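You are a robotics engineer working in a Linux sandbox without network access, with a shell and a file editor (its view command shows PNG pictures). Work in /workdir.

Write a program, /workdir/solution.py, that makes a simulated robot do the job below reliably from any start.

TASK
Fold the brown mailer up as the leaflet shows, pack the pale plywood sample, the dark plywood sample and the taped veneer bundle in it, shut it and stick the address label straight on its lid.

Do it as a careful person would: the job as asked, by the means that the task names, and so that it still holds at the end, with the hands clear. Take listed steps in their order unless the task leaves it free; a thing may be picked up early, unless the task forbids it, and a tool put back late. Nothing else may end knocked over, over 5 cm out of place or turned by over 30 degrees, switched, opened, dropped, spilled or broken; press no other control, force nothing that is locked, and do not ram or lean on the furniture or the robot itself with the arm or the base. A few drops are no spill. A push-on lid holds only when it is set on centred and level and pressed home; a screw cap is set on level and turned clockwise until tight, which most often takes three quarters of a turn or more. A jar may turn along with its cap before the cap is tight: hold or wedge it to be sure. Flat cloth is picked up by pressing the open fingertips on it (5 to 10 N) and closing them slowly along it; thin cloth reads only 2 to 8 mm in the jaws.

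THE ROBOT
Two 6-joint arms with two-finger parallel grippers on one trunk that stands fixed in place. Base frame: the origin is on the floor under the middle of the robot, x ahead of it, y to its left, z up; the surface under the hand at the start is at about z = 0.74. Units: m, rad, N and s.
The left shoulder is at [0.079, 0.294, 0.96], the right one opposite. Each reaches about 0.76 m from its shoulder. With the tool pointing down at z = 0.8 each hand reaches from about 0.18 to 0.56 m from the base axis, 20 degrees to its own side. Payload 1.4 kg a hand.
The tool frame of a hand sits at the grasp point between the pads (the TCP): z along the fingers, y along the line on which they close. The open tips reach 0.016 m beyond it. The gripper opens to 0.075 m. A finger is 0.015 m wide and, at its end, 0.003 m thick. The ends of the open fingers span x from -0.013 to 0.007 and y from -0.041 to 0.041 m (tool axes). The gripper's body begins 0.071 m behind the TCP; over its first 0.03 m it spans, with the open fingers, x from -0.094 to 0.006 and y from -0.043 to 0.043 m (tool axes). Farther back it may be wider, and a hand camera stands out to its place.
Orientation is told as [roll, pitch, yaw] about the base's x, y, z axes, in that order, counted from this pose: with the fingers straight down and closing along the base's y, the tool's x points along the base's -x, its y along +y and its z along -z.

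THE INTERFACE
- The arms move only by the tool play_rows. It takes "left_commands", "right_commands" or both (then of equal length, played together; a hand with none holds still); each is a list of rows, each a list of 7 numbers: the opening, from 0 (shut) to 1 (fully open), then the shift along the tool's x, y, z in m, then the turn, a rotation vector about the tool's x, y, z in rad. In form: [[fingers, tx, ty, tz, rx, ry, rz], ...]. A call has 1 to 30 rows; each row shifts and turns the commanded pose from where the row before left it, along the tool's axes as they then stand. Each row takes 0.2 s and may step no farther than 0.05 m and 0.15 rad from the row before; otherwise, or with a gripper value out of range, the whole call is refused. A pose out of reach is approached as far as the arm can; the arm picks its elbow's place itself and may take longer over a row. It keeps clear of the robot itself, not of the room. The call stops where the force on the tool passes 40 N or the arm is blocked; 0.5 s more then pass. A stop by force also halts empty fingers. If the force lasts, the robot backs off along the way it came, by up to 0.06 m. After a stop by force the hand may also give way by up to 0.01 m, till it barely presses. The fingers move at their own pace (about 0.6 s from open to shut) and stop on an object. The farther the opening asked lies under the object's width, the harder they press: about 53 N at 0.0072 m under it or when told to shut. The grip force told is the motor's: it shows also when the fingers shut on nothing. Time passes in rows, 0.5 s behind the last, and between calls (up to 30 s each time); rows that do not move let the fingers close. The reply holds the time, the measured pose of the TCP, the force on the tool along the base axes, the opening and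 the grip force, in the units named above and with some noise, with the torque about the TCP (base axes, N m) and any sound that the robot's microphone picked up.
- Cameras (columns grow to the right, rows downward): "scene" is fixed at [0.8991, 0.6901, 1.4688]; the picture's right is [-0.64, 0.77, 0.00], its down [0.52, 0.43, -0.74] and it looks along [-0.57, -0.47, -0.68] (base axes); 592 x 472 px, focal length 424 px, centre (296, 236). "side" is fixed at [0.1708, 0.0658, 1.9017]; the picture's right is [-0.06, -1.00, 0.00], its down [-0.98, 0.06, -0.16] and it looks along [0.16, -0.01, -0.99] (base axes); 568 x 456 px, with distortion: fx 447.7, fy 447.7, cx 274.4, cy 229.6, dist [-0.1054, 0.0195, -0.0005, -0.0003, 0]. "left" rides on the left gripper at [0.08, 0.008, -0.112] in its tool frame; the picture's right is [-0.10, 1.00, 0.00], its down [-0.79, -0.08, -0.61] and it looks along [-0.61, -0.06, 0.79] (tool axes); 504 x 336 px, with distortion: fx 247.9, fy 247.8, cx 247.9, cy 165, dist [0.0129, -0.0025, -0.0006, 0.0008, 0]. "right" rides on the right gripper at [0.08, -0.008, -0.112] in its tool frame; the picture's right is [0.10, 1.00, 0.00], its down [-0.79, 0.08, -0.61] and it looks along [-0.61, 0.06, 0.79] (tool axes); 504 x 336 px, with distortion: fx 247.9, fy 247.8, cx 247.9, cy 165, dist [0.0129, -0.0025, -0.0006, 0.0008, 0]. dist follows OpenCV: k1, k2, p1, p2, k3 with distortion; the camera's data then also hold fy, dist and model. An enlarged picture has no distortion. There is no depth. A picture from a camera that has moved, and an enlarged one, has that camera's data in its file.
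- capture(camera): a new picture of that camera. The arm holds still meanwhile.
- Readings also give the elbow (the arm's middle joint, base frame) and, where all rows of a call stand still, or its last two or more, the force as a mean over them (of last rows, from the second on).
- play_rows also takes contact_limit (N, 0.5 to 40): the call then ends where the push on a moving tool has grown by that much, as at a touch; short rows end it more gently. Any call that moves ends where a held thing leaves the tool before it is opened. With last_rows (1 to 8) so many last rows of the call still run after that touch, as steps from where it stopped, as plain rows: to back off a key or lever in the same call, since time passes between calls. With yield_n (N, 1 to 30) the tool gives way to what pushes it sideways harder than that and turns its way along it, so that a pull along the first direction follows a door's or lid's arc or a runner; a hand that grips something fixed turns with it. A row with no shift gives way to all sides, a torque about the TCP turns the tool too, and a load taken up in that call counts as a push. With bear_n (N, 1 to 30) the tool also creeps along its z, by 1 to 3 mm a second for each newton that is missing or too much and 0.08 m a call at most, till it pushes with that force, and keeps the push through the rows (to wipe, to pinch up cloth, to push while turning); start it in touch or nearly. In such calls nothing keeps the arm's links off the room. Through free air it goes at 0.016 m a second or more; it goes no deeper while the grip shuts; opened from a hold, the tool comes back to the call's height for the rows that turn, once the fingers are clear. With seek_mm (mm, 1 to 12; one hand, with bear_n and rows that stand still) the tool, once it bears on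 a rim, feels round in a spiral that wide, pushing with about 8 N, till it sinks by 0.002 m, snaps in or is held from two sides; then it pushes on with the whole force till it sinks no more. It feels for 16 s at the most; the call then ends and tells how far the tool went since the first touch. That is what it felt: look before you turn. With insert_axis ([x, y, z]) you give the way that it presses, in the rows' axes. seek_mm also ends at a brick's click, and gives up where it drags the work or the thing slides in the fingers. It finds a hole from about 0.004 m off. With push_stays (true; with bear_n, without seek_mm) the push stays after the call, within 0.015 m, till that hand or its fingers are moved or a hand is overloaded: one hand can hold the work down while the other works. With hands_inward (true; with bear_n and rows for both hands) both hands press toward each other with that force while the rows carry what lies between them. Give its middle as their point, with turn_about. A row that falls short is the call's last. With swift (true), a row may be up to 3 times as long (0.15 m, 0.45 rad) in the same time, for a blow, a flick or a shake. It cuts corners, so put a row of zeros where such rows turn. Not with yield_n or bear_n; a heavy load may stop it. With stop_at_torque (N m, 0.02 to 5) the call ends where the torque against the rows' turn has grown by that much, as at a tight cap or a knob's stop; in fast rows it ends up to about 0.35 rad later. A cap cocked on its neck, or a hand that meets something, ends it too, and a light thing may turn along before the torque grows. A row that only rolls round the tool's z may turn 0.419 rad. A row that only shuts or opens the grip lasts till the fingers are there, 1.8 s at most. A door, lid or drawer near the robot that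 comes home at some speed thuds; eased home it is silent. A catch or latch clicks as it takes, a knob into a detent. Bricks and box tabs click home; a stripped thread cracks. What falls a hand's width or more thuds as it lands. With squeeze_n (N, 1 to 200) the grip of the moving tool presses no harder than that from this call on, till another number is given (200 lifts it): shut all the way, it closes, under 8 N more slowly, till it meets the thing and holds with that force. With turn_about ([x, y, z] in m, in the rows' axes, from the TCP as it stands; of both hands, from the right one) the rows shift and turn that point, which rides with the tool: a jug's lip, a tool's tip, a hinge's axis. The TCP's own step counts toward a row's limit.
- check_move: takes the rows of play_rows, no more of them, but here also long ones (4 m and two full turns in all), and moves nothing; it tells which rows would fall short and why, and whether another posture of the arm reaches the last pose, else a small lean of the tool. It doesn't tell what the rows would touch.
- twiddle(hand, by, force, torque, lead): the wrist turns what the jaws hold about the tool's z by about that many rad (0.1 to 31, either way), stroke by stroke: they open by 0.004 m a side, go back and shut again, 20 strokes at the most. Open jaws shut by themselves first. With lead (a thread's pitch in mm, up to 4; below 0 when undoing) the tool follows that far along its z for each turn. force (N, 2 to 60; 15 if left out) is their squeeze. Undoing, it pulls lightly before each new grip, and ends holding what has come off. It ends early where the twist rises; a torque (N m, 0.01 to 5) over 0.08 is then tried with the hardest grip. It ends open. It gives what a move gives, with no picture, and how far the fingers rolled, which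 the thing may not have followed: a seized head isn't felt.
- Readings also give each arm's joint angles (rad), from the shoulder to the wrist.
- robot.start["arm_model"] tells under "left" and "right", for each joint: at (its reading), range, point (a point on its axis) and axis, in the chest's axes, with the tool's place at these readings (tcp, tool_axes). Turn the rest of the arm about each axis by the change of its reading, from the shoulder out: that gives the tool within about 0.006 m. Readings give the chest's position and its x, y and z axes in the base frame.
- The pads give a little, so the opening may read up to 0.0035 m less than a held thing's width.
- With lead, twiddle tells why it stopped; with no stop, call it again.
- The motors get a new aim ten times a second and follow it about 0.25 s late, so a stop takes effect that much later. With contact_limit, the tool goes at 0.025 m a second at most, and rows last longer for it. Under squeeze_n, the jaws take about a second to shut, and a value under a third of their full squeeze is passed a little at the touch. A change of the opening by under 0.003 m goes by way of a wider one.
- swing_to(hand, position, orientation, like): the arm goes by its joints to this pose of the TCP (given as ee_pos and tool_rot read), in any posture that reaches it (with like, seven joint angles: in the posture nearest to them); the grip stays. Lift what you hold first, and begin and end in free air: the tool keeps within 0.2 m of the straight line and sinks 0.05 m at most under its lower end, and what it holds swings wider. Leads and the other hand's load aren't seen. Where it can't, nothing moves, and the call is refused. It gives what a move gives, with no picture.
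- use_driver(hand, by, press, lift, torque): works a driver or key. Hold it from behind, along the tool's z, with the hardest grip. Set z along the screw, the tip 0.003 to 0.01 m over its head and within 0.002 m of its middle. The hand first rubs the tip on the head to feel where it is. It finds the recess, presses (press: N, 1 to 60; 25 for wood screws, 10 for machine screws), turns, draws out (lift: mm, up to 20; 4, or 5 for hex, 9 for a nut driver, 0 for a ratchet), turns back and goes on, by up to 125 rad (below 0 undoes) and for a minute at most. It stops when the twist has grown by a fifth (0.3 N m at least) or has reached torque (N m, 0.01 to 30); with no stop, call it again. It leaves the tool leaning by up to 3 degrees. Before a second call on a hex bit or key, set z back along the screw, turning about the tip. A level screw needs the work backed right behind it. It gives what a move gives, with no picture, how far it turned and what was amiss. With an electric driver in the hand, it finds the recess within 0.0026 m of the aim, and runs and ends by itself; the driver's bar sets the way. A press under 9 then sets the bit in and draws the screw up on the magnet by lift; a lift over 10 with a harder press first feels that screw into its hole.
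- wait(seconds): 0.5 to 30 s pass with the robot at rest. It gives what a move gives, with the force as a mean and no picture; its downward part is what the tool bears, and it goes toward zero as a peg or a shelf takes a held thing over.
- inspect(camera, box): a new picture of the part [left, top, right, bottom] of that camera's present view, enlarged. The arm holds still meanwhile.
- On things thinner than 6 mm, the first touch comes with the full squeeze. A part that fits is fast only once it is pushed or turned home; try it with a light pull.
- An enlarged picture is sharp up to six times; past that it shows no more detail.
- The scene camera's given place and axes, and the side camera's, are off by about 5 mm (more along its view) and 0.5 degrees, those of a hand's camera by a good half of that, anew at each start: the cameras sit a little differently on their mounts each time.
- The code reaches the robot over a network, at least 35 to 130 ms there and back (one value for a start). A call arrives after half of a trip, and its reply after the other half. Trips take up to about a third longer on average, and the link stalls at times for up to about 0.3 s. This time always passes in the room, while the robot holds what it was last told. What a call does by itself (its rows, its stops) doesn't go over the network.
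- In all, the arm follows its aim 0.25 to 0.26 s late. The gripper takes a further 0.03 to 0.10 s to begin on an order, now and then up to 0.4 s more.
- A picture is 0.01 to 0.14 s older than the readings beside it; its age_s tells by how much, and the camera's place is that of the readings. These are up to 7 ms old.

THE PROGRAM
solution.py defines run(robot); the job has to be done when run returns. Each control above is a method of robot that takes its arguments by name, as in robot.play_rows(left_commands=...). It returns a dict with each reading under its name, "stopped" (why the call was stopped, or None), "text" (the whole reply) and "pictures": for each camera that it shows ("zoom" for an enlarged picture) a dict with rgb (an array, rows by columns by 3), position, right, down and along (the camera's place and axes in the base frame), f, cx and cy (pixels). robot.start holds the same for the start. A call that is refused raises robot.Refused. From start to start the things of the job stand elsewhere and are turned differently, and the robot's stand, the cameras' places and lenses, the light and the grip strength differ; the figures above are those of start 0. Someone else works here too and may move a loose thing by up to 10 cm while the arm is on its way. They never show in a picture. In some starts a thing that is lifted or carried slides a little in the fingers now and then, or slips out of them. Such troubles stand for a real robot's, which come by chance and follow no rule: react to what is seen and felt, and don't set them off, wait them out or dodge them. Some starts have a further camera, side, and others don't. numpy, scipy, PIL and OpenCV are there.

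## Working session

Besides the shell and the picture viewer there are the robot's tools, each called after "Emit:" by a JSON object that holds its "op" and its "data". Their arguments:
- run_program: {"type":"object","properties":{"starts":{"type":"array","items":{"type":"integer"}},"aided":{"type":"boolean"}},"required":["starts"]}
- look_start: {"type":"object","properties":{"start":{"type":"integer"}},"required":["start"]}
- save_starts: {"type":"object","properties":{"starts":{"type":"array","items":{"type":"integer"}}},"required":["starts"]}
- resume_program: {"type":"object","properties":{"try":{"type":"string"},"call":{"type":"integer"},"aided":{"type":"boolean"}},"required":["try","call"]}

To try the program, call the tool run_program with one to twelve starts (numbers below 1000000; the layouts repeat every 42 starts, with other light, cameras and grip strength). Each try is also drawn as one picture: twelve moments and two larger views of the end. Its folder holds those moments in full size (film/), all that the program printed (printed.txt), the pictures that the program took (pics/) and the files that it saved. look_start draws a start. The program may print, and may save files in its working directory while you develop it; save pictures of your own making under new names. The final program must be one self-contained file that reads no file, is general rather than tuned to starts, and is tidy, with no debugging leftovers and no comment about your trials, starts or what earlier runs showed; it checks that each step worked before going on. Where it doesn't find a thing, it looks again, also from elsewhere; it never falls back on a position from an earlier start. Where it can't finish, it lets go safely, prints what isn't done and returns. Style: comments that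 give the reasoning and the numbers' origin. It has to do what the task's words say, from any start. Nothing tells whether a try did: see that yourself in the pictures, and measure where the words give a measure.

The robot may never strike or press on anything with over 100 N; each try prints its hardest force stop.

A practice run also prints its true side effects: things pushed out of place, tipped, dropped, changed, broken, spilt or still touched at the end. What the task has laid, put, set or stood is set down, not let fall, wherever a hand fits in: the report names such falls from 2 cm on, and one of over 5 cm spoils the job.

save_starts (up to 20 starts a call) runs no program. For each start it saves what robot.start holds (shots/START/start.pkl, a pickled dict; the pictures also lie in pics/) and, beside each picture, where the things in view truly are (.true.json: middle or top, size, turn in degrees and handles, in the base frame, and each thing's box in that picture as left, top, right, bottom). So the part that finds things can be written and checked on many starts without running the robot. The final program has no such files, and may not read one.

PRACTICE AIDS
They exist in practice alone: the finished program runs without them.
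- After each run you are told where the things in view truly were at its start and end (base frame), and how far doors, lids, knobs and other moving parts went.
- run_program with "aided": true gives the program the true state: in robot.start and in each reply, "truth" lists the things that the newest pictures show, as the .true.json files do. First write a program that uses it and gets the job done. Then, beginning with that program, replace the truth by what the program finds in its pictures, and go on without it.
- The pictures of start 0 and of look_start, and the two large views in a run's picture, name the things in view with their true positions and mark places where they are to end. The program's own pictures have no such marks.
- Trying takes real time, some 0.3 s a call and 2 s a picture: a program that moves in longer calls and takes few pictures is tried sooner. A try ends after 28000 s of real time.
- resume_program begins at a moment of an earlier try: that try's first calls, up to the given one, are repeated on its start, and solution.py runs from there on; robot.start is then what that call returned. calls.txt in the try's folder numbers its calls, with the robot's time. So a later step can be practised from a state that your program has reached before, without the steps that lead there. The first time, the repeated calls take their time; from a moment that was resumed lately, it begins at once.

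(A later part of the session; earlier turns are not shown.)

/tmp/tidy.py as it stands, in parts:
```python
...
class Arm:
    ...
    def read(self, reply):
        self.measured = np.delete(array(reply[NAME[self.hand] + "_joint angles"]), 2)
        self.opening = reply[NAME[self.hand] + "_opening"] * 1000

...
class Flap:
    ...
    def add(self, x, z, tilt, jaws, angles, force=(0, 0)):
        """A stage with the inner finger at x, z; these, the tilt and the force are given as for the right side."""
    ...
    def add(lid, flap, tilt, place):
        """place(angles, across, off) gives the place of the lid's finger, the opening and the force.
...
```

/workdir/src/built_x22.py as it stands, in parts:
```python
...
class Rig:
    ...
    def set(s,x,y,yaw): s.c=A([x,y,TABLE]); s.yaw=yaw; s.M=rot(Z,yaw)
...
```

```bash
cd /workdir; cat > tools/undef.py <<'EOF'
# undefined / unused global names, by the bytecode
import sys, dis, builtins, types
src=open(sys.argv[1]).read(); code=compile(src,'x','exec'); g={}; exec(code,g); used=set()
def walk(c,path):
    stored=set(); loaded=set()
    for i in dis.get_instructions(c):
        if i.opname in('LOAD_GLOBAL','LOAD_NAME'):
            used.add(i.argval)
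            if i.opname=='LOAD_GLOBAL' and i.argval not in g and not hasattr(builtins,i.argval): print('UNDEF',i.argval,path)
        vals=i.argval if isinstance(i.argval,tuple) else (i.argval,)
        if i.opname=='STORE_FAST_LOAD_FAST': stored.add(vals[0]); loaded.add(vals[1])
        elif i.opname.startswith('STORE_FAST'): stored|=set(vals)
        elif i.opname.startswith('LOAD_FAST'): loaded|=set(vals)
    if c.co_name!='<module>':
        un={n for n in stored|set(c.co_varnames[:c.co_argcount]) if n not in loaded and n not in c.co_cellvars and n[0] not in '_.' and n!='self'}
        if un: print('unused',un,path)
        sh=[n for n in (*c.co_varnames,*c.co_cellvars) if n in g]
        if sh: print('shadow',sh,path)
    for k in c.co_consts:
        if isinstance(k,types.CodeType): walk(k,path+[k.co_name])
walk(code,[])
print('unused globals',sorted(set(g)-used))
EOF
python3 tools/undef.py /tmp/tidy.py; cat tidy/t7_walls.py
```

```text
shadow ['hold'] ['Rig', 'go']
shadow ['hold'] ['Rig', 'grip']
shadow ['placed'] ['folded']
unused {'hand', 'rig'} ['Posed', 'poses']
shadow ['hold'] ['by_pressing', 'holds']
shadow ['hold'] ['by_pressing', 'holds', '<lambda>']
unused {'angle'} ['Push', '<lambda>']
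shadow ['under'] ['raise_front_wall', 'push']
shadow ['under'] ['raise_side']
shadow ['borders'] ['routes']
shadow ['under'] ['routes', 'gaps_to']
unused globals ['__builtins__', '__doc__', 'run']
# ======================================================================================================================
# Holding the mailer
# ======================================================================================================================

def grab(rig, hand, handle, force=12):
    """Takes a handle, sets its wall upright and leans on it with this force."""
    (above, _), (at, _), *rising = handle.path(rig.angles, 0)[:-2]
    travel(rig, hand, above, 28)
    rig.go({hand: at}, step=14)
    rig.grip(hand, 0, hold=3, squeeze_n=50)
    rig.held[hand] = handle, dict(rig.angles)
    top = rising[-1][0].but(force=-force * Z)
    if handle.name == "fw":
        return rig.go({hand: [at.but(jaws=0, force=-6 * Z), top]}, step=8, turn=0.06)
    for goal, angles in rising:
        # The crease and the lid's weight (30 N mm) resist; the arm's own stiffness supplies some 80 N mm. A pull
        # would drag the mailer, so the hand presses down as far as that helps and keeps its pull within the friction.
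        _, y, z = goal.p - [0, 61.5, 1.5]
        needed = moment("bw", angles["bw"], rig.angles["bw"]) + 30 * np.cos(rad(angles["bw"])) - 80
        down = np.clip(needed / max(-y, 1), 4, 11 if y < 2 else 5)
        pull = np.clip((needed + down * y) / z, 0, 0.35 * down + 1.5)
        rig.go({hand: goal.but(force=[0, -pull, -down])}, step=6, turn=0.06)
    if force:
        rig.go({hand: top}, hold=1)


def hold(rig, hand, goal, force=19):
    """Holds the mailer down. Card on the table has a friction of about 0.4, so 19 N bear a push of 8 N."""
    if goal.handle:
        return grab(rig, hand, goal.handle)
    travel(rig, hand, backed(rig, hand, goal, 45), goal.jaws)
    rig.go({hand: goal.by(0, 0, 10)})
    rig.go({hand: goal}, step=6)
    rig.go({hand: goal.but(force=-force * Z)})


def let_go(rig, hand, latched=False):
    """Ends a hold. A wall that nothing holds fast is eased back to its rest, since it overshoots if it snaps back."""
    if hand not in rig.held:
        goal = rig.goal(hand).but(force=0 * Z)
        return rig.go({hand: [goal, backed(rig, hand, goal, 45)]})
    handle, before = rig.held.pop(hand)
    way = handle.eased(before)[:1 if latched else 3]
    rig.go({hand: [handle.goal(angles, force=-3 * Z) for angles in way]}, step=7, turn=0.07)
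    rig.go({hand: handle.goal(way[-1], 28)}, rows=4, squeeze_n=200)
    rig.go({hand: handle.goal(way[-1], 28, 55)}, step=20)


# ======================================================================================================================
# Lifting a flat wall by its ear
# ======================================================================================================================

class Pinch:
    """A flat wall offers no edge to get under, but its ear, 58 mm wide, fits between the jaws edge to edge.

    side is 1 for a right ear and -1 for a left one, wall is 1 for the back wall and -1 for the front wall. The hand
    has its camera toward camera * X and leans by lean, which brings the corners of its tips down to the table.
    """

    def __init__(self, side, wall, camera, lean):
        self.side, self.wall, self.camera, self.lean = side, wall, camera, lean
        self.kind = side, wall, camera

    def goal(self, tilt, jaws, y, force=0, bend=0):
        """The inner finger is at y (the ear begins at 66), the hand is tilted with the wall and bent with the ear."""
        level = frame(-Z * np.cos(rad(self.lean)) - self.camera * X * np.sin(rad(self.lean)), self.camera * X)
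        tilted = rot(self.wall * X, tilt)
        with_ear = rot(tilted @ Y, -self.side * bend)
        p = [self.side * 100, self.wall * y, 1.5] + with_ear @ [self.side * 22, 0, 1.2 + 5 * np.sin(rad(self.lean))]
        inner_tip = TIP - Y * np.sign(self.wall * level[1, 1]) * (jaws / 2 + 1.2)
        return Goal(p, with_ear @ tilted @ level, jaws, -force * Z, inner_tip)

    def clamped(self, tilt, y=64.6, force=0, bend=0):
        """With the ear between the jaws, which then read 55 mm."""
        return self.goal(tilt, 55, y, force, bend).but(jaws=43)

    def above(self, rest, tilt=0):
        return self.goal(tilt, 70, 58).by(0, 0, 45 + rest * 0.6)

    def take(self, rig, hand, rest, top):
        """Picks the ear up from the angle rest and tilts it, and its wall with it, to top."""
        arm, up = rig.arm[hand], rot(self.wall * X, rest) @ Z
        for dip in (-3.6, -2.5, -4.1, -3):  # the outer finger must reach the table, the inner one rests on the side wall
            tilt = dip if rest < 5 else rest - 4
            rig.go({hand: self.goal(tilt, 69, 58).by(*12 * up)})
            rig.go_exactly(hand, self.goal(tilt, 69, 57).by(0, 0, 4), step=5)
            rig.go({hand: self.goal(tilt, 69, 57, 6)}, rows=2)
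            # The jaws shut gently till the outer finger has the ear's edge, and lift that; then the inner finger
            # drops off the side wall and meets the other edge.
            rig.go({hand: self.goal(tilt, 60, 58, 8)}, rows=2, squeeze_n=10)
            rig.go({hand: self.goal(tilt, 62, 58, 8).but(jaws=52)})
            tilt += 7
            rig.go({hand: self.goal(tilt, arm.opening, 121 - arm.opening, 8).but(jaws=50)}, turn=0.035)
            rig.go({hand: self.clamped(tilt, force=5)}, rows=3, hold=1, squeeze_n=35)
            for angle in np.linspace(tilt, top, int((top - tilt) / 15) + 2)[1:]:
                if arm.opening < 49:
                    break
                tilt = angle
                rig.go({hand: self.clamped(tilt, 64.6 - tilt / 20, 5).by(0, 0, tilt / 40)}, turn=0.05)
            if arm.opening > 49:
                return
            self.drop(rig, hand, tilt, 20)
        rig.shunned[self.kind] = rig.shunned.get(self.kind, 0) + 3
        raise Trouble("the ear slips out of the jaws")

    def drop(self, rig, hand, tilt, far=55):
        """Lets go. The ear is first bent up a little, so that it doesn't spring back against the finger."""
        if rig.arm[hand].opening > 49:
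            rig.go({hand: self.clamped(tilt, bend=13).by(0, 0, 1.5)}, turn=0.07)
        opened = self.goal(tilt, 62, 63, bend=13 * (rig.arm[hand].opening > 49)).by(0, 0, 1.5)
        rig.go({hand: opened}, squeeze_n=200)
        rig.go({hand: opened.by(*-20 * opened.R[:, 2])}, step=8)
        rig.go({hand: opened.by(*-far * opened.R[:, 2])})


def pinch_stages(rig, wall, top):
    """The pinches on the ears of the wall "fw" or "bw", and their stages up to the angle top."""
    pinches = [Pinch(side, 1 if wall == "bw" else -1, camera, lean)
               for side in (1, -1) for camera in (1, -1) for lean in (20, 26, 32, 38)]
    cost = [((pinch.lean - 28) / 12) ** 2 + rig.shunned.get(pinch.kind, 0) for pinch in pinches]
    touch = {side + panel: 45 for side in "rl" for panel in (wall[0] + "e", "ow", "lw")}
    rest = rig.angles[wall]
    first = max(-2.4, rest - 20)
    stages = [Posed([pinch.above(rest, first) for pinch in pinches], rig.angles, touch, cost)]
    for tilt, jaws, y in [(first, 70, 58)] + [(tilt, 55, 63) for tilt in np.linspace(first, top, 5)[1:]]:
        angles = bent(rig.angles, **{wall: max(rest, tilt + rest - max(first, 0))})
        stages.append(Posed([pinch.goal(tilt, jaws, y) for pinch in pinches], angles, touch))
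    return pinches, stages


def crease_front_wall(rig, _):
    """Tilts the front wall by an ear, so that it stays up far enough for a finger to get under it."""
    def near_the_wall(P, jaws):
        return norm((P - [0, -30, 0])[:, :2], axis=1) / 60 + abs(jaws - 56) / 20

    cost = np.inf
    for angle, toll in ((60, 0), (50, 2.5), (40, 5)):
        pinches, stages = pinch_stages(rig, "fw", angle)
        other = plan_team(rig, stages, by_pressing(near_the_wall))
        if other.cost + toll < cost:
            cost, plan, pinch, top = other.cost + toll, other, pinches[stages[0].goals.index(other.goals[0])], angle
        if cost < toll + 4.5:
            break
    yield cost
    hand, rest, eased = plan.hand, rig.angles["fw"], 0.55 * top - 3
    travel(rig, hand, pinch.above(rest), 70)
    hold(rig, -hand, plan.holder)
    pinch.take(rig, hand, rest, top)
    rig.wait(10)  # a crease that is held sets further
    rig.go({hand: pinch.clamped(eased, 63, 2).by(0, 0, 1.5)}, turn=0.07)
    pinch.drop(rig, hand, eased)
    let_go(rig, -hand)
    rig.angles = bent(rig.angles, fw=0.45 * top)


# ======================================================================================================================
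# Folding a panel with the finger tips
# ======================================================================================================================

class Push:
    """A fold by the shut fingers: the stages in, the sweep from the angle first to last, and the stages out.

    spot(angle) is where they touch the panel, and giving(angle) tells how other creases give way meanwhile. The other
    hand holds the handle, or else presses on the base. leave(angles) is the stage at which the hand is clear.
    """

    def __init__(self, rig, name, spot, first, last, enter, leave, handle=None, giving=lambda angle: {}):
        def contact(angle, where, gap=0):
            return Contact(name, *where, bent(rig.angles, **{name: angle}, **giving(angle)), gap)

        self.name, self.hinge = name, Hinge(rig.angles, name, *spot(first))
        self.holds = by_handle(*handle) if handle else by_pressing(self.abreast)
        self.angles = np.linspace(first, last, int((last - first) / 24) + 2)
        hinges = [Hinge(bent(rig.angles, **giving(angle)), name, *spot(angle)) for angle in self.angles]
        self.radii = [hinge.radius for hinge in hinges]
        self.shifts = array([hinge.centre - self.hinge.centre for hinge in hinges])
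        self.rest = max(sprung(last), rig.angles[name])
        back = zip(np.linspace(last, self.rest, 4)[1:], (1, 2, 10))
        self.swept = slice(len(enter), len(enter) + len(self.angles))
        self.stages = [*enter, *(contact(angle, spot(angle)) for angle in self.angles),
                       *(contact(angle, spot(last), gap) for angle, gap in back),
                       leave(bent(rig.angles, **{name: self.rest}))]

    def abreast(self, P, jaws):
        """The pressing finger tips should be wide apart and in line with the push, or the mailer turns about them."""
        offset = P - self.hinge.centre
        lever = np.abs(offset @ np.cross(self.hinge.flat, self.hinge.normal)) / jaws
        return np.where(lever < 1.65, 7 * lever ** 2, np.inf) + norm(offset[:, :2], axis=1) / 80 + abs(jaws - 60) / 20

    def sweep(self, rig, hand, Rs, stride, most):
        """Carries the fingers round the crease with the tool axes Rs, by stride degrees from where they have got to.

        The arm is soft, so it leans on with most of the crease's force, and adds up to `most` N as its lag demands.
        """
        def at(angle, values):
            return np.interp(angle, self.angles, values)

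        def shift(angle):
            return array([at(angle, column) for column in self.shifts.T])

        hinge, last = self.hinge, self.angles[-1]
        standoffs = [stage.standoff(R[None])[0] for stage, R in zip(self.stages[self.swept], Rs)]
        angle = aimed = self.angles[0]
        asked = extra = 0
        for _ in range(24):
            angle, radius = hinge.polar(rig.at(hand) - shift(aimed), at(angle + stride / 2, standoffs))
            if angle > last - (12 if radius < self.radii[-1] - 12 else 2):  # a finger that has slid in tells too little
                break
            if asked:
                lag = aimed - angle
                if extra >= most and lag > 0.8 * asked:  # the panel is at a stop
                    break
                extra = np.clip(extra + 0.02 * most * (lag - 1) * radius / 50, -0.3 * most, most)
            aimed = min(angle + stride, last + 2)
            asked, middle, wanted = aimed - angle, (angle + 2 * aimed) / 3, at(aimed, self.radii)
            # The force leans toward the crease, within the tips' friction, so that they don't slide off the edge.
            inward = np.tan(rad(12 * np.clip((radius - wanted) / 5 + 1, 0, 1.6)))
            force = 0.75 * moment(self.name, aimed, rig.angles[self.name]) / wanted + extra
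            p = hinge.at(aimed, radius + np.clip(wanted - radius, -5, 3), at(aimed, standoffs)) + shift(aimed)
            index = at(aimed, range(len(Rs)))
            i = min(int(index), len(Rs) - 2)
            R = Rs[i] @ expm((index - i) * logm(Rs[i].T @ Rs[i + 1]))
            rig.go({hand: Goal(p, R, 0, force * (hinge.outward(middle + 90) - inward * hinge.outward(middle)))}, step=8)


def fold_by_pushing(rig, groups, stride, most, dwell, lift=0):
    """Does the best Push of the first group that has a possible one, and holds the panel for dwell seconds to set.

    With lift, the holding hand raises the mailer by that much while the fingers get under the flat panel.
    """
    plan = Plan()
    for pushes in groups:
        for push in pushes:
            plan = plan_team(rig, push.stages, push.holds, plan)
        if plan.hand:
            break
    yield plan.cost
    push = next(push for push in pushes if push.stages is plan.stages)
    hand, holder, stages, goals, name = plan.hand, plan.holder, plan.stages, plan.goals, push.name
    travel(rig, hand, goals[0], 0)
    hold(rig, -hand, holder)
    if lift:
        upright = holder.handle.goal(bent(rig.angles, fw=84))
        rig.go({-hand: [upright, upright.by(0, 0, lift)]}, step=8, turn=0.07)
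    for stage, goal in list(zip(stages, goals))[1:push.swept.start + 1]:
        if lift and stage is stages[push.swept.start]:
            rig.go({-hand: [holder.handle.goal(bent(rig.angles, fw=87)), holder.but(jaws=0, force=-12 * Z)]}, step=6,
                   turn=0.07)
        if isinstance(stage, Contact):
            force = 0.6 * moment(name, stage.angles[name], rig.angles[name]) / norm(goal.p - push.hinge.centre)
            rig.go({hand: goal.but(force=force * stage.normal)}, step=10)
        elif goal.p[2] < 9:  # just above the table
            rig.go_exactly(hand, goal, 1.5, step=15)
        else:
            rig.go({hand: goal}, step=20)
    push.sweep(rig, hand, [goal.R for goal in goals[push.swept]], stride, most)
    rig.wait(dwell)
    force = norm(rig.arm[hand].force)
    rig.go({hand: [goal.but(force=share * force * stage.normal)
                   for goal, stage, share in zip(goals[-4:], stages[-4:], (0.35, 0.12, 0))]}, step=9)
    rig.go({hand: goals[-1]}, step=25)
    let_go(rig, -hand)
    rig.angles = bent(rig.angles, **{name: push.rest})


def raise_front_wall(rig, _):
    """Gets under the front wall, which ends at y = -126, and folds it well over, so that it springs back upright."""
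    def push(x, last):
        if rest < 40:
            under = Stage([x, -119, 6.5 + max(0, rest - 20) * 0.6], bent(rig.angles, fw=max(rest, 14)), {"fw": 12})
            enter, first = [Stage([x, -142, 60], rig.angles), Stage([x, -138, 8], rig.angles), under], max(rest + 8, 32)
        else:
            enter, first = [Stage([x, -135, 80], rig.angles), Contact("fw", x, -108, rig.angles, 14)], rest
        return Push(rig, "fw", lambda angle: (x, np.interp(angle, [32, 70, 100, 140], [-114, -108, -108, -114])), first,
                    last, enter, lambda angles: Stage([x, -105, 100], angles))

    rest = rig.angles["fw"]
    groups = ([push(x, last) for x in (45, -45, 22, -22, 68, -68)] for last in (144, 140, 136))
    yield from fold_by_pushing(rig, groups, stride=11, most=9, dwell=10)
    rig.front_pushes += 1


def fold_back_ear(rig, ear):
    """Folds an ear of the flat back wall; once it stands, it is a handle by which that wall can be raised.

    The front wall is held at 100 degrees, where its ears are out of the working hand's way.
    """
    def past_the_flap(Rs):
        """The fingers must clear the side flap, which lies next to the ear, and reach well under the ear."""
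        B, radii = (SHUT[:, :3] - TIP) @ np.swapaxes(Rs, 1, 2), SHUT[:, 3]
        gap = (Block([side * 170, 0, 12], 0, [66, 63, 12]).away(B + [side * 145, 88, 11]) - radii).min(-1)
        low = (B[..., 2] > 4) & (B[..., 2] < 30)
        reach = 9 * np.where(low, (side * B[..., 0] - radii) / np.maximum(B[..., 2], 4), 9).min(-1)
        return shortfall(gap, 2, 2) + shortfall(reach, 6, 2.5)

    side, rest, held = sign_of(ear), rig.angles[ear], rig.posed(fw=100)
    enter = [Stage([side * 190, 88, 60], held.angles), Stage([side * 176, 88, 13], held.angles),
             Stage([side * 142, 88, 13], bent(held.angles, **{ear: max(rest, 25)}), {ear: 30}, past_the_flap)]
    push = Push(held, ear, lambda angle: (side * np.interp(angle, [30, 70], [143, 145]), 88), max(rest + 8, 30), 145,
                enter, lambda angles: Stage([side * 135, 88, 100], angles), front_up(100))
    return fold_by_pushing(rig, [[push]], stride=18, most=3, dwell=8, lift=34)


def raise_back_wall(rig, ear):
    """Raises the back wall by a folded ear, while the other hand holds the front wall.

    The wrist can't follow the wall through a right angle, so it takes two or three strokes. Where even that fails, a
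    part of the way will do for now: the raised lid takes less room, so the mailer can then be slid farther out.
    """
    cost = np.inf
    for stroke, last, toll in ((60, 90, 0), (52, 90, 0), (44, 90, 0), (48, 82, 8), (60, 70, 16), (60, 58, 20),
                               (46, 46, 24)):
        angles, stages, top = bent(rig.angles, fw=87, tilt=0), [], 0
        if sprung(last) < angles["bw"] + 10:
            break
        while top < last - 7:
            top = min(last, angles["bw"] + stroke)
            first, *others = handle_stages(angles, *back_up(ear, top))
            first.fresh = True
            stages += [first, *others]
            angles = bent(angles, bw=sprung(top))
        plan = plan_team(rig, stages, by_handle(*front_up()))
        if plan.cost < 25:
            cost = plan.cost + toll
            break
    yield cost
    hand, angles = plan.hand, bent(rig.angles, fw=87, tilt=0)
    travel(rig, hand, plan.goals[0], 28)
    hold(rig, -hand, plan.holder)
    for handle in [goal.handle for goal, stage in zip(plan.goals, stages) if stage.fresh]:
        rig.angles = angles
        grab(rig, hand, handle, 0)
        rig.wait(14)
        let_go(rig, hand)
        angles = bent(angles, bw=sprung(handle.up["bw"]))
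    let_go(rig, -hand)
    rig.angles = bent(angles, bw=0.8 * angles["bw"])  # the lid's weight pulls it back further


def fold_front_ear(rig, ear):
    """The fingers slide down the ear as they fold it, which draws the wall in; level ones would push it back out."""
    def push(y):
        def clear(angles):
            return Stage(hinge.at(angles[ear], hinge.radius + 12, 28) + 45 * Z, angles)

        hinge = Hinge(held.angles, ear, x, -y)
        return Push(held, ear, lambda angle: (x, -np.interp(angle, [70, 136], [y, 75])), rig.angles[ear], 136,
                    [clear(held.angles), Contact(ear, x, -y, held.angles, 16)], clear, front_up())

    x, held = sign_of(ear) * 150, rig.posed(fw=87)
    return fold_by_pushing(rig, [[push(88), push(98)]], stride=20, most=3, dwell=8)


# ======================================================================================================================
# The side walls
# ======================================================================================================================

# The way of a side flap. Each row has the angles of the outer wall, the wall top and the inner wall, how far from its
# crease the inner finger pushes the inner wall, the hand's tilt and the force. RAISE stands the flap up and ROLL turns
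# it in, the wall top first, so that the inner wall clears the ears. REROLL takes up a flap that has sprung half open.
RAISE = ((15, 4, 4, 45, 55, 1.2), (35, 6, 6, 45, 55, 1.5), (60, 7, 6, 45, 55, 1.7), (80, 7, 6, 45, 55, 2),
         (90, 8, 7, 45, 55, 2.5))
ROLL = ((90, 28, 12, 30, 55, 3), (90, 52, 13, 26, 48, 3.5), (90, 74, 13, 23, 40, 4), (90, 90, 15, 21, 32, 5),
        (90, 90, 35, 23, 22, 4.5), (90, 90, 55, 27, 12, 4), (90, 89, 72, 43, 4, 3.5), (90, 78, 93, 45, 0, 3.5),
        (90, 74, 104, 45, 0, 3))
REROLL = ((90, 72, 56, 45, 18, 4), (90, 78, 72, 45, 8, 4)) + ROLL[-2:]


class Flap:
    """The stages of a hand at the side flap "r" or "l", while the other hand holds a handle.

    The jaws stand across the flap: the inner finger pushes the inner wall, and the outer one backs the outer wall.
    """

    WAYS = [(lean, camera, y) for lean in (0, 10, 20, 30, 40) for camera in (-1, 1) for y in (0, -12, -22)]

    def __init__(self, rig, side, handle):
        self.side, self.mirror = side, array([sign_of(side), 1, 1])
        self.angles, self.stages = bent(rig.angles, **handle[1]), []

    def add(self, x, z, tilt, jaws, angles, force=(0, 0)):
        """A stage with the inner finger at x, z; these, the tilt and the force are given as for the right side."""
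        sign, goals = sign_of(self.side), []
        for lean, camera, y in self.WAYS:
            R = rot(Y, sign * tilt) @ rot(X, lean) @ frame(-Z, camera * Y)
            inner_tip = TIP - Y * np.sign(sign * R[0, 1]) * jaws / 2
            goals.append(Goal([sign * x, y, z], R, jaws, [sign * force[0], 0, force[1]], inner_tip))
        touch = {self.side + panel: 70 for panel in LATCHED}
        cost = [((lean / 30) ** 2 + abs(y + 10) / 24) / 10 for lean, _, y in self.WAYS]
        self.stages.append(Posed(goals, angles, touch, cost))

    def push(self, outer, top, inner, radius, tilt, force, gap=0):
        """A stage for a row of RAISE or ROLL."""
        side = self.side
        if self.angles[side + "ow"] < 38:  # a wall top that has been bent before stays ahead of the row
            top = max(top, self.angles[side + "wt"] + 3)
        angles = bent(self.angles, **{side + "ow": outer, side + "wt": top, side + "iw": inner})
        x, _, z = on_panel(angles, side + "iw", sign_of(side) * (173.1 + radius), 0, -1.5 - gap) * self.mirror
        across = 105 + np.interp(top + inner, [65, 87, 105], [7, 3, 0]) - x  # to the outer wall's face
        if top + inner < 100:  # the outer finger is to meet the outer wall 46 mm up
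            tilt = max(tilt, min(55, deg(np.arctan2(z - 46, across))))
        jaws = np.clip(across / np.cos(rad(tilt)), 0, 75) if outer > 85 else 0
        self.add(x, z, tilt, jaws, angles, force * (fold(angles)[side + "iw"][0][:, 2] * self.mirror)[::2])


def raise_side(rig, wall):
    """Creases a flat side flap. The mailer is lifted 34 mm by its front wall, so that a finger gets under the flap."""
    flap = Flap(rig, wall[0], front_up())
    x, _, z = on_panel(flap.angles, wall[0] + "iw", sign_of(wall) * 235.8, 0, 0) * flap.mirror
    z = max(12, z - 20)
    for place in ((x + 30, z + 45, 50), (x + 20, z + 2, 55), (x - 14, z, 55)):
        flap.add(*place, 0, flap.angles)
    for row in (*RAISE[:3], (28, 3, 3, 45, 55, 0), (28, 3, 3, 90, 55, 0, 8)):
        flap.push(*row)
    plan = plan_team(rig, flap.stages, by_handle(*front_up()))
    yield plan.cost
    hand, holder, (above, beside, under, touching, *way) = plan.hand, plan.holder.but(jaws=0), plan.goals
    travel(rig, hand, above, 0)
    hold(rig, -hand, plan.holder)
    rig.go({-hand: [holder, holder.by(0, 0, 34)]}, step=8)
    rig.go({hand: beside}, step=15)
    rig.go({hand: under}, step=6)
    rig.go({-hand: [holder, holder.but(force=-13 * Z)], hand: touching}, step=6)
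    rig.go({hand: way[:2]}, step=10)
    rig.go({hand: way[2:]}, step=15)
    let_go(rig, -hand)
    rig.angles = bent(rig.angles, **{wall: 26})


def roll_stages(rig, side, handle):
    """The stages of rolling a side in. The last three are astride the doubled wall, above it and on its top."""
    flap = Flap(rig, side, handle)
    outer, top, inner = (rig.angles[side + panel] for panel in ("ow", "wt", "iw"))
    if top < 25 or outer < 38:
        rows = [(outer, top, inner, radius, 55, 0, 15) for radius in (90, 45)]
        rows += [row for row in RAISE if row[0] > outer] + list(ROLL)
    else:  # the flap is curled already, so the outer finger stands it up, from 50 mm up the outer wall
        for angle, radius, tilt, jaws, back, force in ((outer, 50, 55, 75, 60, 0), (outer, 50, 55, 75, 10, 0),
                                                       ((outer + 90) / 2, 48, 55, 75, 0, 1.5), (90, 46, 55, 75, 0, 3),
                                                       (90, 42, 40, 68, 0, 3)):
            angles = bent(flap.angles, **{side + "ow": angle})
            outer_tip = on_panel(angles, side + "ow", sign_of(side) * (103.3 + radius), 0, 0) * flap.mirror
            x, _, z = outer_tip + rot(Y, tilt) @ [-jaws, 0, back]
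            flap.add(x, z, tilt, jaws, angles, force * array([-np.sin(rad(angle)), np.cos(rad(angle))]))
        rows = [(90, top + 5, inner + 5, 45 if inner > 30 else 35, 27, 3)]
        rows += [row for row in (REROLL if inner > 30 else ROLL) if row[1] + row[2] > min(top + inner + 15, 160)]
    for row in rows:
        flap.push(*row)
    for x, z, jaws in ((94, 20, 14), (88, 85, 24), (97.5, 80, 0)):
        flap.add(x, z, 0, jaws, flap.stages[-1].angles)
    return flap.stages


def roll_side(rig, wall):
    """Stands a side up, rolls its inner wall over the ears and clicks its tabs home.

    The first side is rolled while the other hand holds the back wall upright, so that its ear gets caught in the fold.
    """
    side, other = wall[0], "l" if wall[0] == "r" else "r"
    handles = [(back_up(other + "be", 90), 0), (back_up(other + "be", 87), 12)]
    for handle, toll in [(front_up(), 0)] if rig.angles[other + "ow"] > 80 else handles:
        plan = plan_team(rig, roll_stages(rig, side, handle), by_handle(*handle))
        if plan.hand:
            break
    yield plan.cost + toll
    hand, (above, beside, *way, astride, clear, on_top), clicks = plan.hand, plan.goals, rig.clicks
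    travel(rig, hand, above, above.jaws)
    hold(rig, -hand, plan.holder)
    try:
        rig.go({hand: beside}, step=15, squeeze_n=12)
        curl(rig, hand, way)
        latch(rig, hand, astride, clear, on_top, lambda: rig.clicks > clicks)
        let_go(rig, -hand, latched=rig.clicks > clicks)
        rig.angles = bent(rig.angles, **{side + "ow": 52, side + "wt": 60, side + "iw": 50})  # where it springs to
    finally:
        if rig.clicks > clicks:
            rig.latched.add(side)
            rig.angles = bent(rig.angles, bw=84, fw=87, tilt=0, **{side + panel: a for panel, a in LATCHED.items()})


def curl(rig, hand, way):
    """Follows the goals of a roll, adding up to 6 N where the hand lags. row counts as in ROLL."""
    extra = 0 * Z
    for row, goal in enumerate(way, len(ROLL) - len(way)):
        free = [row < 5, 1, 1]  # later the jaws straddle the wall, which sets their place across it
        for _ in range(3 if row > 1 else 1):
            rig.go({hand: goal.but(force=goal.force + extra)}, step=8, turn=0.07)
            missing = rig.missing_force(hand) * free
            extra = at_most(extra * free + 0.6 * missing, 6)
            if norm(missing) < 1.5:
                break
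        if rig.at(hand, goal.point)[2] > goal.p[2] + 15:
            raise Trouble("the fingers are caught on the side wall")


def latch(rig, hand, astride, clear, on_top, has_clicked):
    """Squeezes the doubled wall and works it down till its tabs click into the base."""
    arm = rig.arm[hand]
    for _ in range(4):
        rig.go({hand: astride.but(jaws=0)}, rows=3, hold=6, squeeze_n=60)
        if arm.opening < 13:
            break
        rig.go({hand: astride.but(jaws=arm.opening + 4)}, hold=1)
    doubled = 6 < arm.opening < 13  # two walls and an ear are 9 mm
    # A raised corner of an ear may hold the wall top up. The jaws then slide to and fro along the wall, pressing down,
    # loosely enough for the inner wall to sink between them.
    for force, squeeze in ((12, 10), (21, 12), (27, 16), (27, 10)) if doubled else ():
        rig.go({hand: astride.but(jaws=0)}, hold=3, squeeze_n=squeeze)
        rig.go({hand: [astride.by(0, y, z, jaws=0, force=-force * Z) for y, z in ((8, -2), (-8, -4), (0, -6))]}, step=4)
        if has_clicked():
            break
    rig.go({hand: astride.but(p=rig.at(hand, astride.point))})
    rig.grip(hand, 24, squeeze_n=200)
    rig.go({hand: clear}, step=20)
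    if doubled and not has_clicked():  # the wall top is 66 mm up
        rig.go_exactly(hand, on_top)
        rig.go({hand: on_top.by(0, 0, -13)}, step=5)
        rig.go({hand: on_top.by(0, 0, -14, force=-22 * Z)})
        rig.wait(3)
        rig.go({hand: [on_top.by(0, 0, -13), on_top.by(0, 0, 15)]})
```

```bash
cd /workdir; cat tidy/t8_move.py
```

```text
# ======================================================================================================================
# Sliding the mailer over the table
# ======================================================================================================================

def routes(rig):
    """Ways (arrays of poses) to places that leave the mailer room, the likelier ones first; the first way is to stay.

    They are the shortest paths on a lattice of poses. Both arms reach all parts of the mailer best at x = 430, with
    its front toward the robot and turned by 16 degrees either way.
    """
    now, pitch = rig.pose(), array([20, 20, 6])
    yield now[None]
    low = np.minimum(np.ceil(([280, -180, -140] - now) / pitch), 0)
    high = np.maximum(np.floor(([500, 290, -40] - now) / pitch), 0)
    poses = now + pitch * np.stack(np.meshgrid(*map(np.arange, low, high + 1), indexing="ij"), -1)
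    borders, cells = borders_of(rig.angles), GRID + (TABLE + 10) * Z

    def gaps_to(names, height):
        """At each pose, how far the mailer's parts under this height are from these blocks; below 0 within them."""
        away = np.min([rig.blocks[name].away(cells) for name in names], 0)
        away, under = away - depth_in(away == 0), borders[borders[:, 2] < height]
        return np.stack([lookup(away, poses[:, :, k, None] * [1, 1, 0] + under @ rot(Z, yaw).T).min(-1)
                         for k, yaw in enumerate(poses[0, 0, :, 2])], -1).ravel()

    gaps = np.minimum(gaps_to(["clutter"], np.inf), gaps_to(["feeder", "label"], 110))
    samples = sum(gaps_to([name], 45) < 30 for name in SAMPLES if name in rig.blocks)  # these can be set aside
    tolls, index, links = 1 + samples + shortfall(gaps, 30, 6), np.arange(len(gaps)).reshape(poses.shape[:3]), []
    for move in array(list(np.ndindex(3, 3, 3)))[14:] - 1:  # one of each pair of opposite neighbours
        i, j = (index[tuple(slice(max(0, d), n + min(0, d)) for d, n in zip(way, index.shape))].ravel()
                for way in (move, -move))
        links.append((norm(move) * (tolls[i] + tolls[j]) / 2, i, j))
    lengths, i, j = map(np.concatenate, zip(*links))
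    start, poses = index[tuple((-low).astype(int))], poses.reshape(-1, 3)
    far, origins = dijkstra(coo_matrix((lengths, (i, j)), shape=(len(poses),) * 2), False, start, True)
    x, y, yaw = poses.T
    cost = ((x - 430) / 30) ** 2 + (y / 150) ** 2 + ((np.abs(yaw + 90) - 16) / 11) ** 2
    cost += far / 15 + 0.4 * samples + shortfall(gaps, 70, 25)
    cost[(gaps < 14) | (np.abs((poses - now) / pitch).max(1) < 1.5)] = np.inf
    for alike in (1.4, 0.5):  # first poses that are unlike each other, then those between them
        left = cost.copy()
        while left.min() < 40:
            path = [left.argmin()]
            cost[path[0]] = np.inf
            left[np.abs((poses - poses[path[0]]) / pitch / [1, 2, 1]).max(1) < alike] = np.inf
            while path[-1] != start:
                path.append(origins[path[-1]])
            way = poses[path[::-1]]
            way[1:-1] = (way[:-2] + way[1:-1] + way[2:]) / 3
            yield way


def rate_slide(rig, hand, goals, way, angles, touch):
    """The worst cost of each goal at five poses along a way; it is infinite where a joint would have to flip."""
    Qs, _, costs = zip(*[rate_goals(rig.moved(pose), hand, goals, angles, touch)
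                         for pose in way[np.linspace(0, len(way) - 1, 5).astype(int)]])
    return np.where(np.abs(np.diff(Qs, axis=0)).max((0, 2)) > 1.5, np.inf, np.max(costs, 0))


def haul(rig, way):
    """Slides the mailer along a way by an ear of a wall that is still low."""
    def rated(rig, stage):
        return rate_goals(rig, hand, stage.goals, stage.angles, stage.touch)[2]

    best = np.inf
    for wall in [wall for wall, highest in (("bw", 20), ("fw", 55)) if rig.angles[wall] < highest]:
        pinches, stages = pinch_stages(rig, wall, max(12, rig.angles[wall] + 10))
        flat = [rig.angles[("r" if pinch.side > 0 else "l") + wall[0] + "e"] <= 15 for pinch in pinches]
        for hand in NAME:
            cost = np.where(flat, stages[0].cost, np.inf) + np.max([rated(rig, stage) for stage in stages], 0)
            if cost.min() < best:
                cost += np.maximum(rate_slide(rig, hand, stages[-1].goals, way, stages[-1].angles, stages[-1].touch),
                                   rated(rig.moved(way[-1]), stages[0]))
            if cost.min() < best:
                best, choice = cost.min(), (hand, pinches[cost.argmin()], rig.angles[wall])
    yield best
    hand, pinch, rest = choice
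    top = max(12, rest + 10)
    make_room_for(rig, hand)
    travel(rig, hand, pinch.above(rest), 70)
    pinch.take(rig, hand, rest, top)
    grip = pinch.clamped(top - 4, 64).by(0, 0, 4)
    rig.go({hand: [rig.into(grip, pose) for pose in way]}, step=15, turn=0.07, tries=0)
    rig.set_pose(*way[-1])
    # The opening jaws would kick the mailer aside, so the other hand pins it meanwhile, if it has room.
    pins = by_pressing(lambda _, jaws: abs(jaws - 56) / 20)(rig, -hand, [Stage(rig.at(hand), rig.angles)])
    pin = next((goal for _, goal, B in pins if apart(B, rig.balls(hand), BEHIND > 15) > 75), None)
    if pin:
        try:
            hold(rig, -hand, pin, 8)
        except Blocked:
            pin = None
    pinch.drop(rig, hand, top - 8)
    if pin:
        let_go(rig, -hand)


def carry(rig, way):
    """Slides the mailer along a way by its standing front wall."""
    wall, shift = fold(rig.angles)["fw"]
    grips = [Goal(wall @ [x, -103, 1.5] + shift, rot(wall[:, 2], lean) @ frame(wall[:, 1], camera * wall[:, 0]), 26)
             for x in (30, -30) for lean in range(-50, 51, 10) for camera in (1, -1)]
    aboves, best, touch = [grip.by(*-50 * grip.R[:, 2]) for grip in grips], np.inf, {"fw": 60}
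    for hand in NAME:
        costs = [rate_goals(rig.moved(pose), hand, aboves, rig.angles, touch)[2] for pose in way[[0, -1]]]
        cost = np.max([rate_slide(rig, hand, grips, way, rig.angles, touch), *costs], 0)
        cost += [abs(grip.R[0, 2]) for grip in grips]
        if cost.min() < best:
            best, choice = cost.min(), (hand, grips[cost.argmin()], aboves[cost.argmin()])
    yield best
    hand, grip, above = choice
    make_room_for(rig, hand)
    travel(rig, hand, above, grip.jaws)
    rig.go({hand: grip}, step=12)
    rig.grip(hand, 0, hold=3, squeeze_n=30)
    rig.go({hand: [rig.into(grip.but(jaws=0), pose) for pose in way]}, step=15, turn=0.07, tries=0)
    rig.set_pose(*way[-1])
    rig.grip(hand, grip.jaws, squeeze_n=200)
    rig.go({hand: above}, step=20)


def slide(rig, way):
    """Moves the mailer along a way, as far as one grip can take it; gives the rest of the way."""
    means = [carry] * int(rig.angles["fw"] > 55) + [haul] * int(rig.angles["bw"] < 20)
    for end in sorted({max(2, round(len(way) * share)) for share in (1, 0.8, 0.6, 0.45, 0.3, 0.15)}, reverse=True):
        for work in (move(rig, way[:end]) for move in means):
            if next(work) < 12:
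                next(work, None)
                return way[end - 1:]
    raise Trouble("no hand can slide the mailer")


# ======================================================================================================================
# Moving the samples
# ======================================================================================================================

# Grips across a sample's width, in its own frame, and their cost. An upright hand at its middle is best; a leaning
# one stays higher, so that the corners of its tips clear the table.
GRIPS = [(Goal([x, 0, 4 + 5 * abs(np.sin(rad(lean)))], rot(Y, lean) @ frame(-Z, camera * X), 72),
          (lean / 30) ** 2 + abs(x) / 15)
         for lean in range(-54, 55, 9) for camera in (1, -1) for x in (0, -14, 14, -28, 28)]
SKEWS = (0, -14, 14, -26, 26)  # the jaws may meet a sample askew, since it turns straight as they shut
Place = namedtuple("Place", "pose height cost")  # for a sample; the height is that of its underside over the table


def takes(rig, name):
    """The goals for taking a sample with each of the GRIPS at each of the SKEWS, and each hand's cost for them."""
    goals = [rig.into(grip.but(R=rot(Z, skew) @ grip.R), rig.things[name]) for grip, _ in GRIPS for skew in SKEWS]
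    liking = [cost + (skew / 10) ** 2 for _, cost in GRIPS for skew in SKEWS]
    ways, touches = [[goal, goal.by(0, 0, 50)] for goal in goals], [{name: 40, "table": 15}] * 2
    return goals, {hand: rate_ways(rig, hand, ways, liking, touches) for hand in NAME}


def grip_cost(rig, name):
    return min(cost.min() for cost in takes(rig, name)[1].values())


def plan_transfer(rig, name, places):
    """The cost of bringing a sample to the best of these places, and the hand, its two goals and that place."""
    (goals, costs), best, choice = takes(rig, name), np.inf, None
    touches = [{name: 40, "table": 15, "base": 15}] * 3
    for hand, first in costs.items():
        best_skews = first.reshape(len(GRIPS), -1).argmin(1) + np.arange(len(GRIPS)) * len(SKEWS)
        for i in sorted(best_skews, key=first.item):
            if first[i] >= best:
                break
            grip = GRIPS[i // len(SKEWS)][0]
            puts = [rig.into(grip, array(place.pose) + turn * Z).by(0, 0, place.height, jaws=56)
                    for place in places for turn in (0, 180)]
            ways = [[put, put.by(0, 0, 35), put.by(0, 0, 100 - put.p[2])] for put in puts]
            cost = first[i] + rate_ways(rig, hand, ways, np.repeat([place.cost for place in places], 2), touches)
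            if cost.min() < best:
                best, choice = cost.min(), (hand, goals[i], puts[cost.argmin()], places[cost.argmin() // 2])
    return best, choice


def rake(rig, name):
    """Pushes a sample that is too far off or too hemmed in to be gripped by 60 mm: homeward, or along one of its axes."""
    pose, best = rig.things[name], np.inf
    R, centre = rot(Z, pose[2]), array([*pose[:2], TABLE + 8])
    cells, taken = GRID + centre * Z, footprint(rig) | (rig.blocks["clutter"].table == 0)
    touch = {name: 30, "table": 15}
    for hand in NAME:
        home = unit((shoulder(hand) - centre) * [1, 1, 0])
        far_corner = min((R @ [x, y, 0] for x in (-36, 36) for y in (-24, 24)), key=lambda corner: corner @ home)
        for direction, spot in [(home, far_corner)] + [(R @ axis, -R @ (axis * SAMPLE)) for axis in (X, -X, Y, -Y)]:
            then = copy.copy(rig)
            then.things, then.blocks = dict(rig.things), dict(rig.blocks)
            note_sample(then, name, pose + 60 * direction)
            covered = then.blocks[name].away(cells) < 8
            if (covered & taken).any() or any(block.away(cells[covered]).min() == 0
                                              for other, block in rig.blocks.items() if other != name):
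                continue
            forward = rig.axes.T @ direction
            starts = [Goal(rig.to_mailer(centre + spot) - 24 * forward, R) for R in POSES[POSES[:, 2, 2] < -0.6][::2]]
            liking = [3 * (1 + start.R[2, 2]) + 3 * max(0, start.R[:, 2] @ forward) for start in starts]
            ways = [[start.by(0, 0, 45), start, start.by(*85 * forward)] for start in starts]
            cost = min(20, grip_cost(then, name)) + rate_ways(rig, hand, ways, liking, [touch, touch, {**touch, name: 999}])
            if cost.min() < best:
                best, choice = cost.min(), (hand, ways[cost.argmin()], forward, then.things[name])
    yield best
    hand, (above, start, end), forward, pose = choice
    make_room_for(rig, hand)
    travel(rig, hand, above, 0)
    rig.go({hand: [start, end]}, step=10)
    rig.go({hand: end.by(*50 * Z - 7 * forward)})
    note_sample(rig, name, pose)


def transfer(rig, name, places):
    """Sets a sample down at the best of these places, and gives that place."""
    for _ in range(10):
        _, choice = plan_transfer(rig, name, places)
        if not choice:
            if grip_cost(rig, name) < np.inf:
                raise Trouble(f"no hand can carry the {name} to its place")
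            work = rake(rig, name)
            if next(work) == np.inf:
                raise Trouble(f"the {name} lies out of reach")
            next(work, None)
            search(rig, name)
            continue
        hand, take, put, place = choice
        before = rig.things[name]
        make_room_for(rig, hand)
        travel(rig, hand, take.by(0, 0, 50), 72)
        moved = seek(rig, name, [snap(rig, NAME[hand])])  # someone may have moved it meanwhile
        if moved is None:
            search(rig, name)
        elif moved <= 6:
            take = take.by(*rig.axes.T @ ((rig.things[name] - before) * [1, 1, 0]))
            if fetch(rig, name, hand, take, put, place.height):
                note_sample(rig, name, place.pose)
                return place
            search(rig, name)
    raise Trouble(f"the {name} could not be picked up")


def fetch(rig, name, hand, take, put, height):
    """Takes a sample and sets it down. If that fails, it gives False, with the hand empty and raised."""
    def holding():
        return 43 < arm.opening < 52  # it is 48 mm wide

    arm, raised = rig.arm[hand], take.by(0, 0, 85, jaws=40)
    rig.go_exactly(hand, take.by(0, 0, 24), 2, step=15)
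    rig.go({hand: take}, step=15)
    rig.grip(hand, 40, hold=3, squeeze_n=30)
    try:
        if not holding():
            raise Trouble(f"the {name} is not between the jaws")
        rig.go({hand: raised}, step=25, tries=0)
        del rig.blocks[name]
        travel(rig, hand, put.by(0, 0, 95 - height), load=58)
        rig.go_exactly(hand, put.by(0, 0, 12, jaws=40), 2, step=25, tries=0)
        if not holding():
            raise Trouble(f"the {name} has slipped out")
    except Trouble as trouble:
        print(f"Trying again: {trouble}.")
        if holding():  # it goes back to where it lay, rather than fall
            with suppress(Trouble):
                if norm((rig.at(hand) - take.p)[:2]) > 20:
                    travel(rig, hand, raised, load=58)
                rig.go({hand: take.but(jaws=40)}, step=10)
        note_sample(rig, name, [*rig.to_base(rig.at(hand))[:2], rig.things[name][2]])
        opened = rig.goal(hand).but(jaws=72)
        rig.go({hand: [opened, opened.by(0, 0, max(0, 90 - opened.p[2]))]}, squeeze_n=200)
        return False
    rig.go({hand: put.but(jaws=40, force=-2 * Z)}, step=6)
    rig.grip(hand, 58, squeeze_n=200)
    rig.go({hand: put.by(0, 0, 95 - height, jaws=58)}, step=25)
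    return True


def spare_places(rig, name, used):
    """Free places on the table for a sample, on its own side and off the used cells, near where a hand reaches best."""
    gaps = np.minimum(depth_in(~used), depth_in(rig.blocks["clutter"].table & ~footprint(rig, 15)) - 10)
    side, cells = np.sign(rig.things[name][1] - rig.origin[1]), GRID[::4, ::4].reshape(-1, 3) + (TABLE + SAMPLE[2]) * Z
    free = np.min([lookup(gaps, cells)] + [block.away(cells) - 22 for other, block in rig.blocks.items()
                                           if other != name], 0)
    cost = norm((cells[:, :2] - [380, side * 450]) / [100, 110], axis=1) ** 2 + shortfall(free, 75, 20)
    cost[(free <= 52) | (cells[:, 1] * side <= 0)] = np.inf
    return [Place((*cells[i, :2], yaw), 0, cost[i]) for i in np.argsort(cost)[:8] if cost[i] < 8 for yaw in (0, 60, 120)]


def pack(rig, name):
    """Lays a sample across the box. Two go side by side, which leaves the fingers room, and the third on top of them.

    A sample that is awkward to take is first moved to a better place on the table.
    """
    low = [np.sign(x) for x, _, z in rig.packed.values() if z < 10]
    slots = [(30 * side, 3, 0) for side in (1, -1) if side not in low]
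    if len(low) == len(rig.packed):
        slots += [(30 * side, 21, 3) for side in low] + [(0, 21, 0)] * (len(low) == 2)
    places = [Place(rig.base_pose(x, 8, 90), height, cost) for x, height, cost in slots]
    cost, _ = plan_transfer(rig, name, places)
    awkward = cost > 12 and grip_cost(rig, name) > 1
    yield 11 if awkward else min(cost, 29)
    if awkward or cost == np.inf:
        transfer(rig, name, spare_places(rig, name, footprint(rig, 90)))
    else:
        place = transfer(rig, name, places)
        rig.packed[name] = rig.to_mailer([*place.pose[:2], TABLE + place.height])
        del rig.blocks[name]
```

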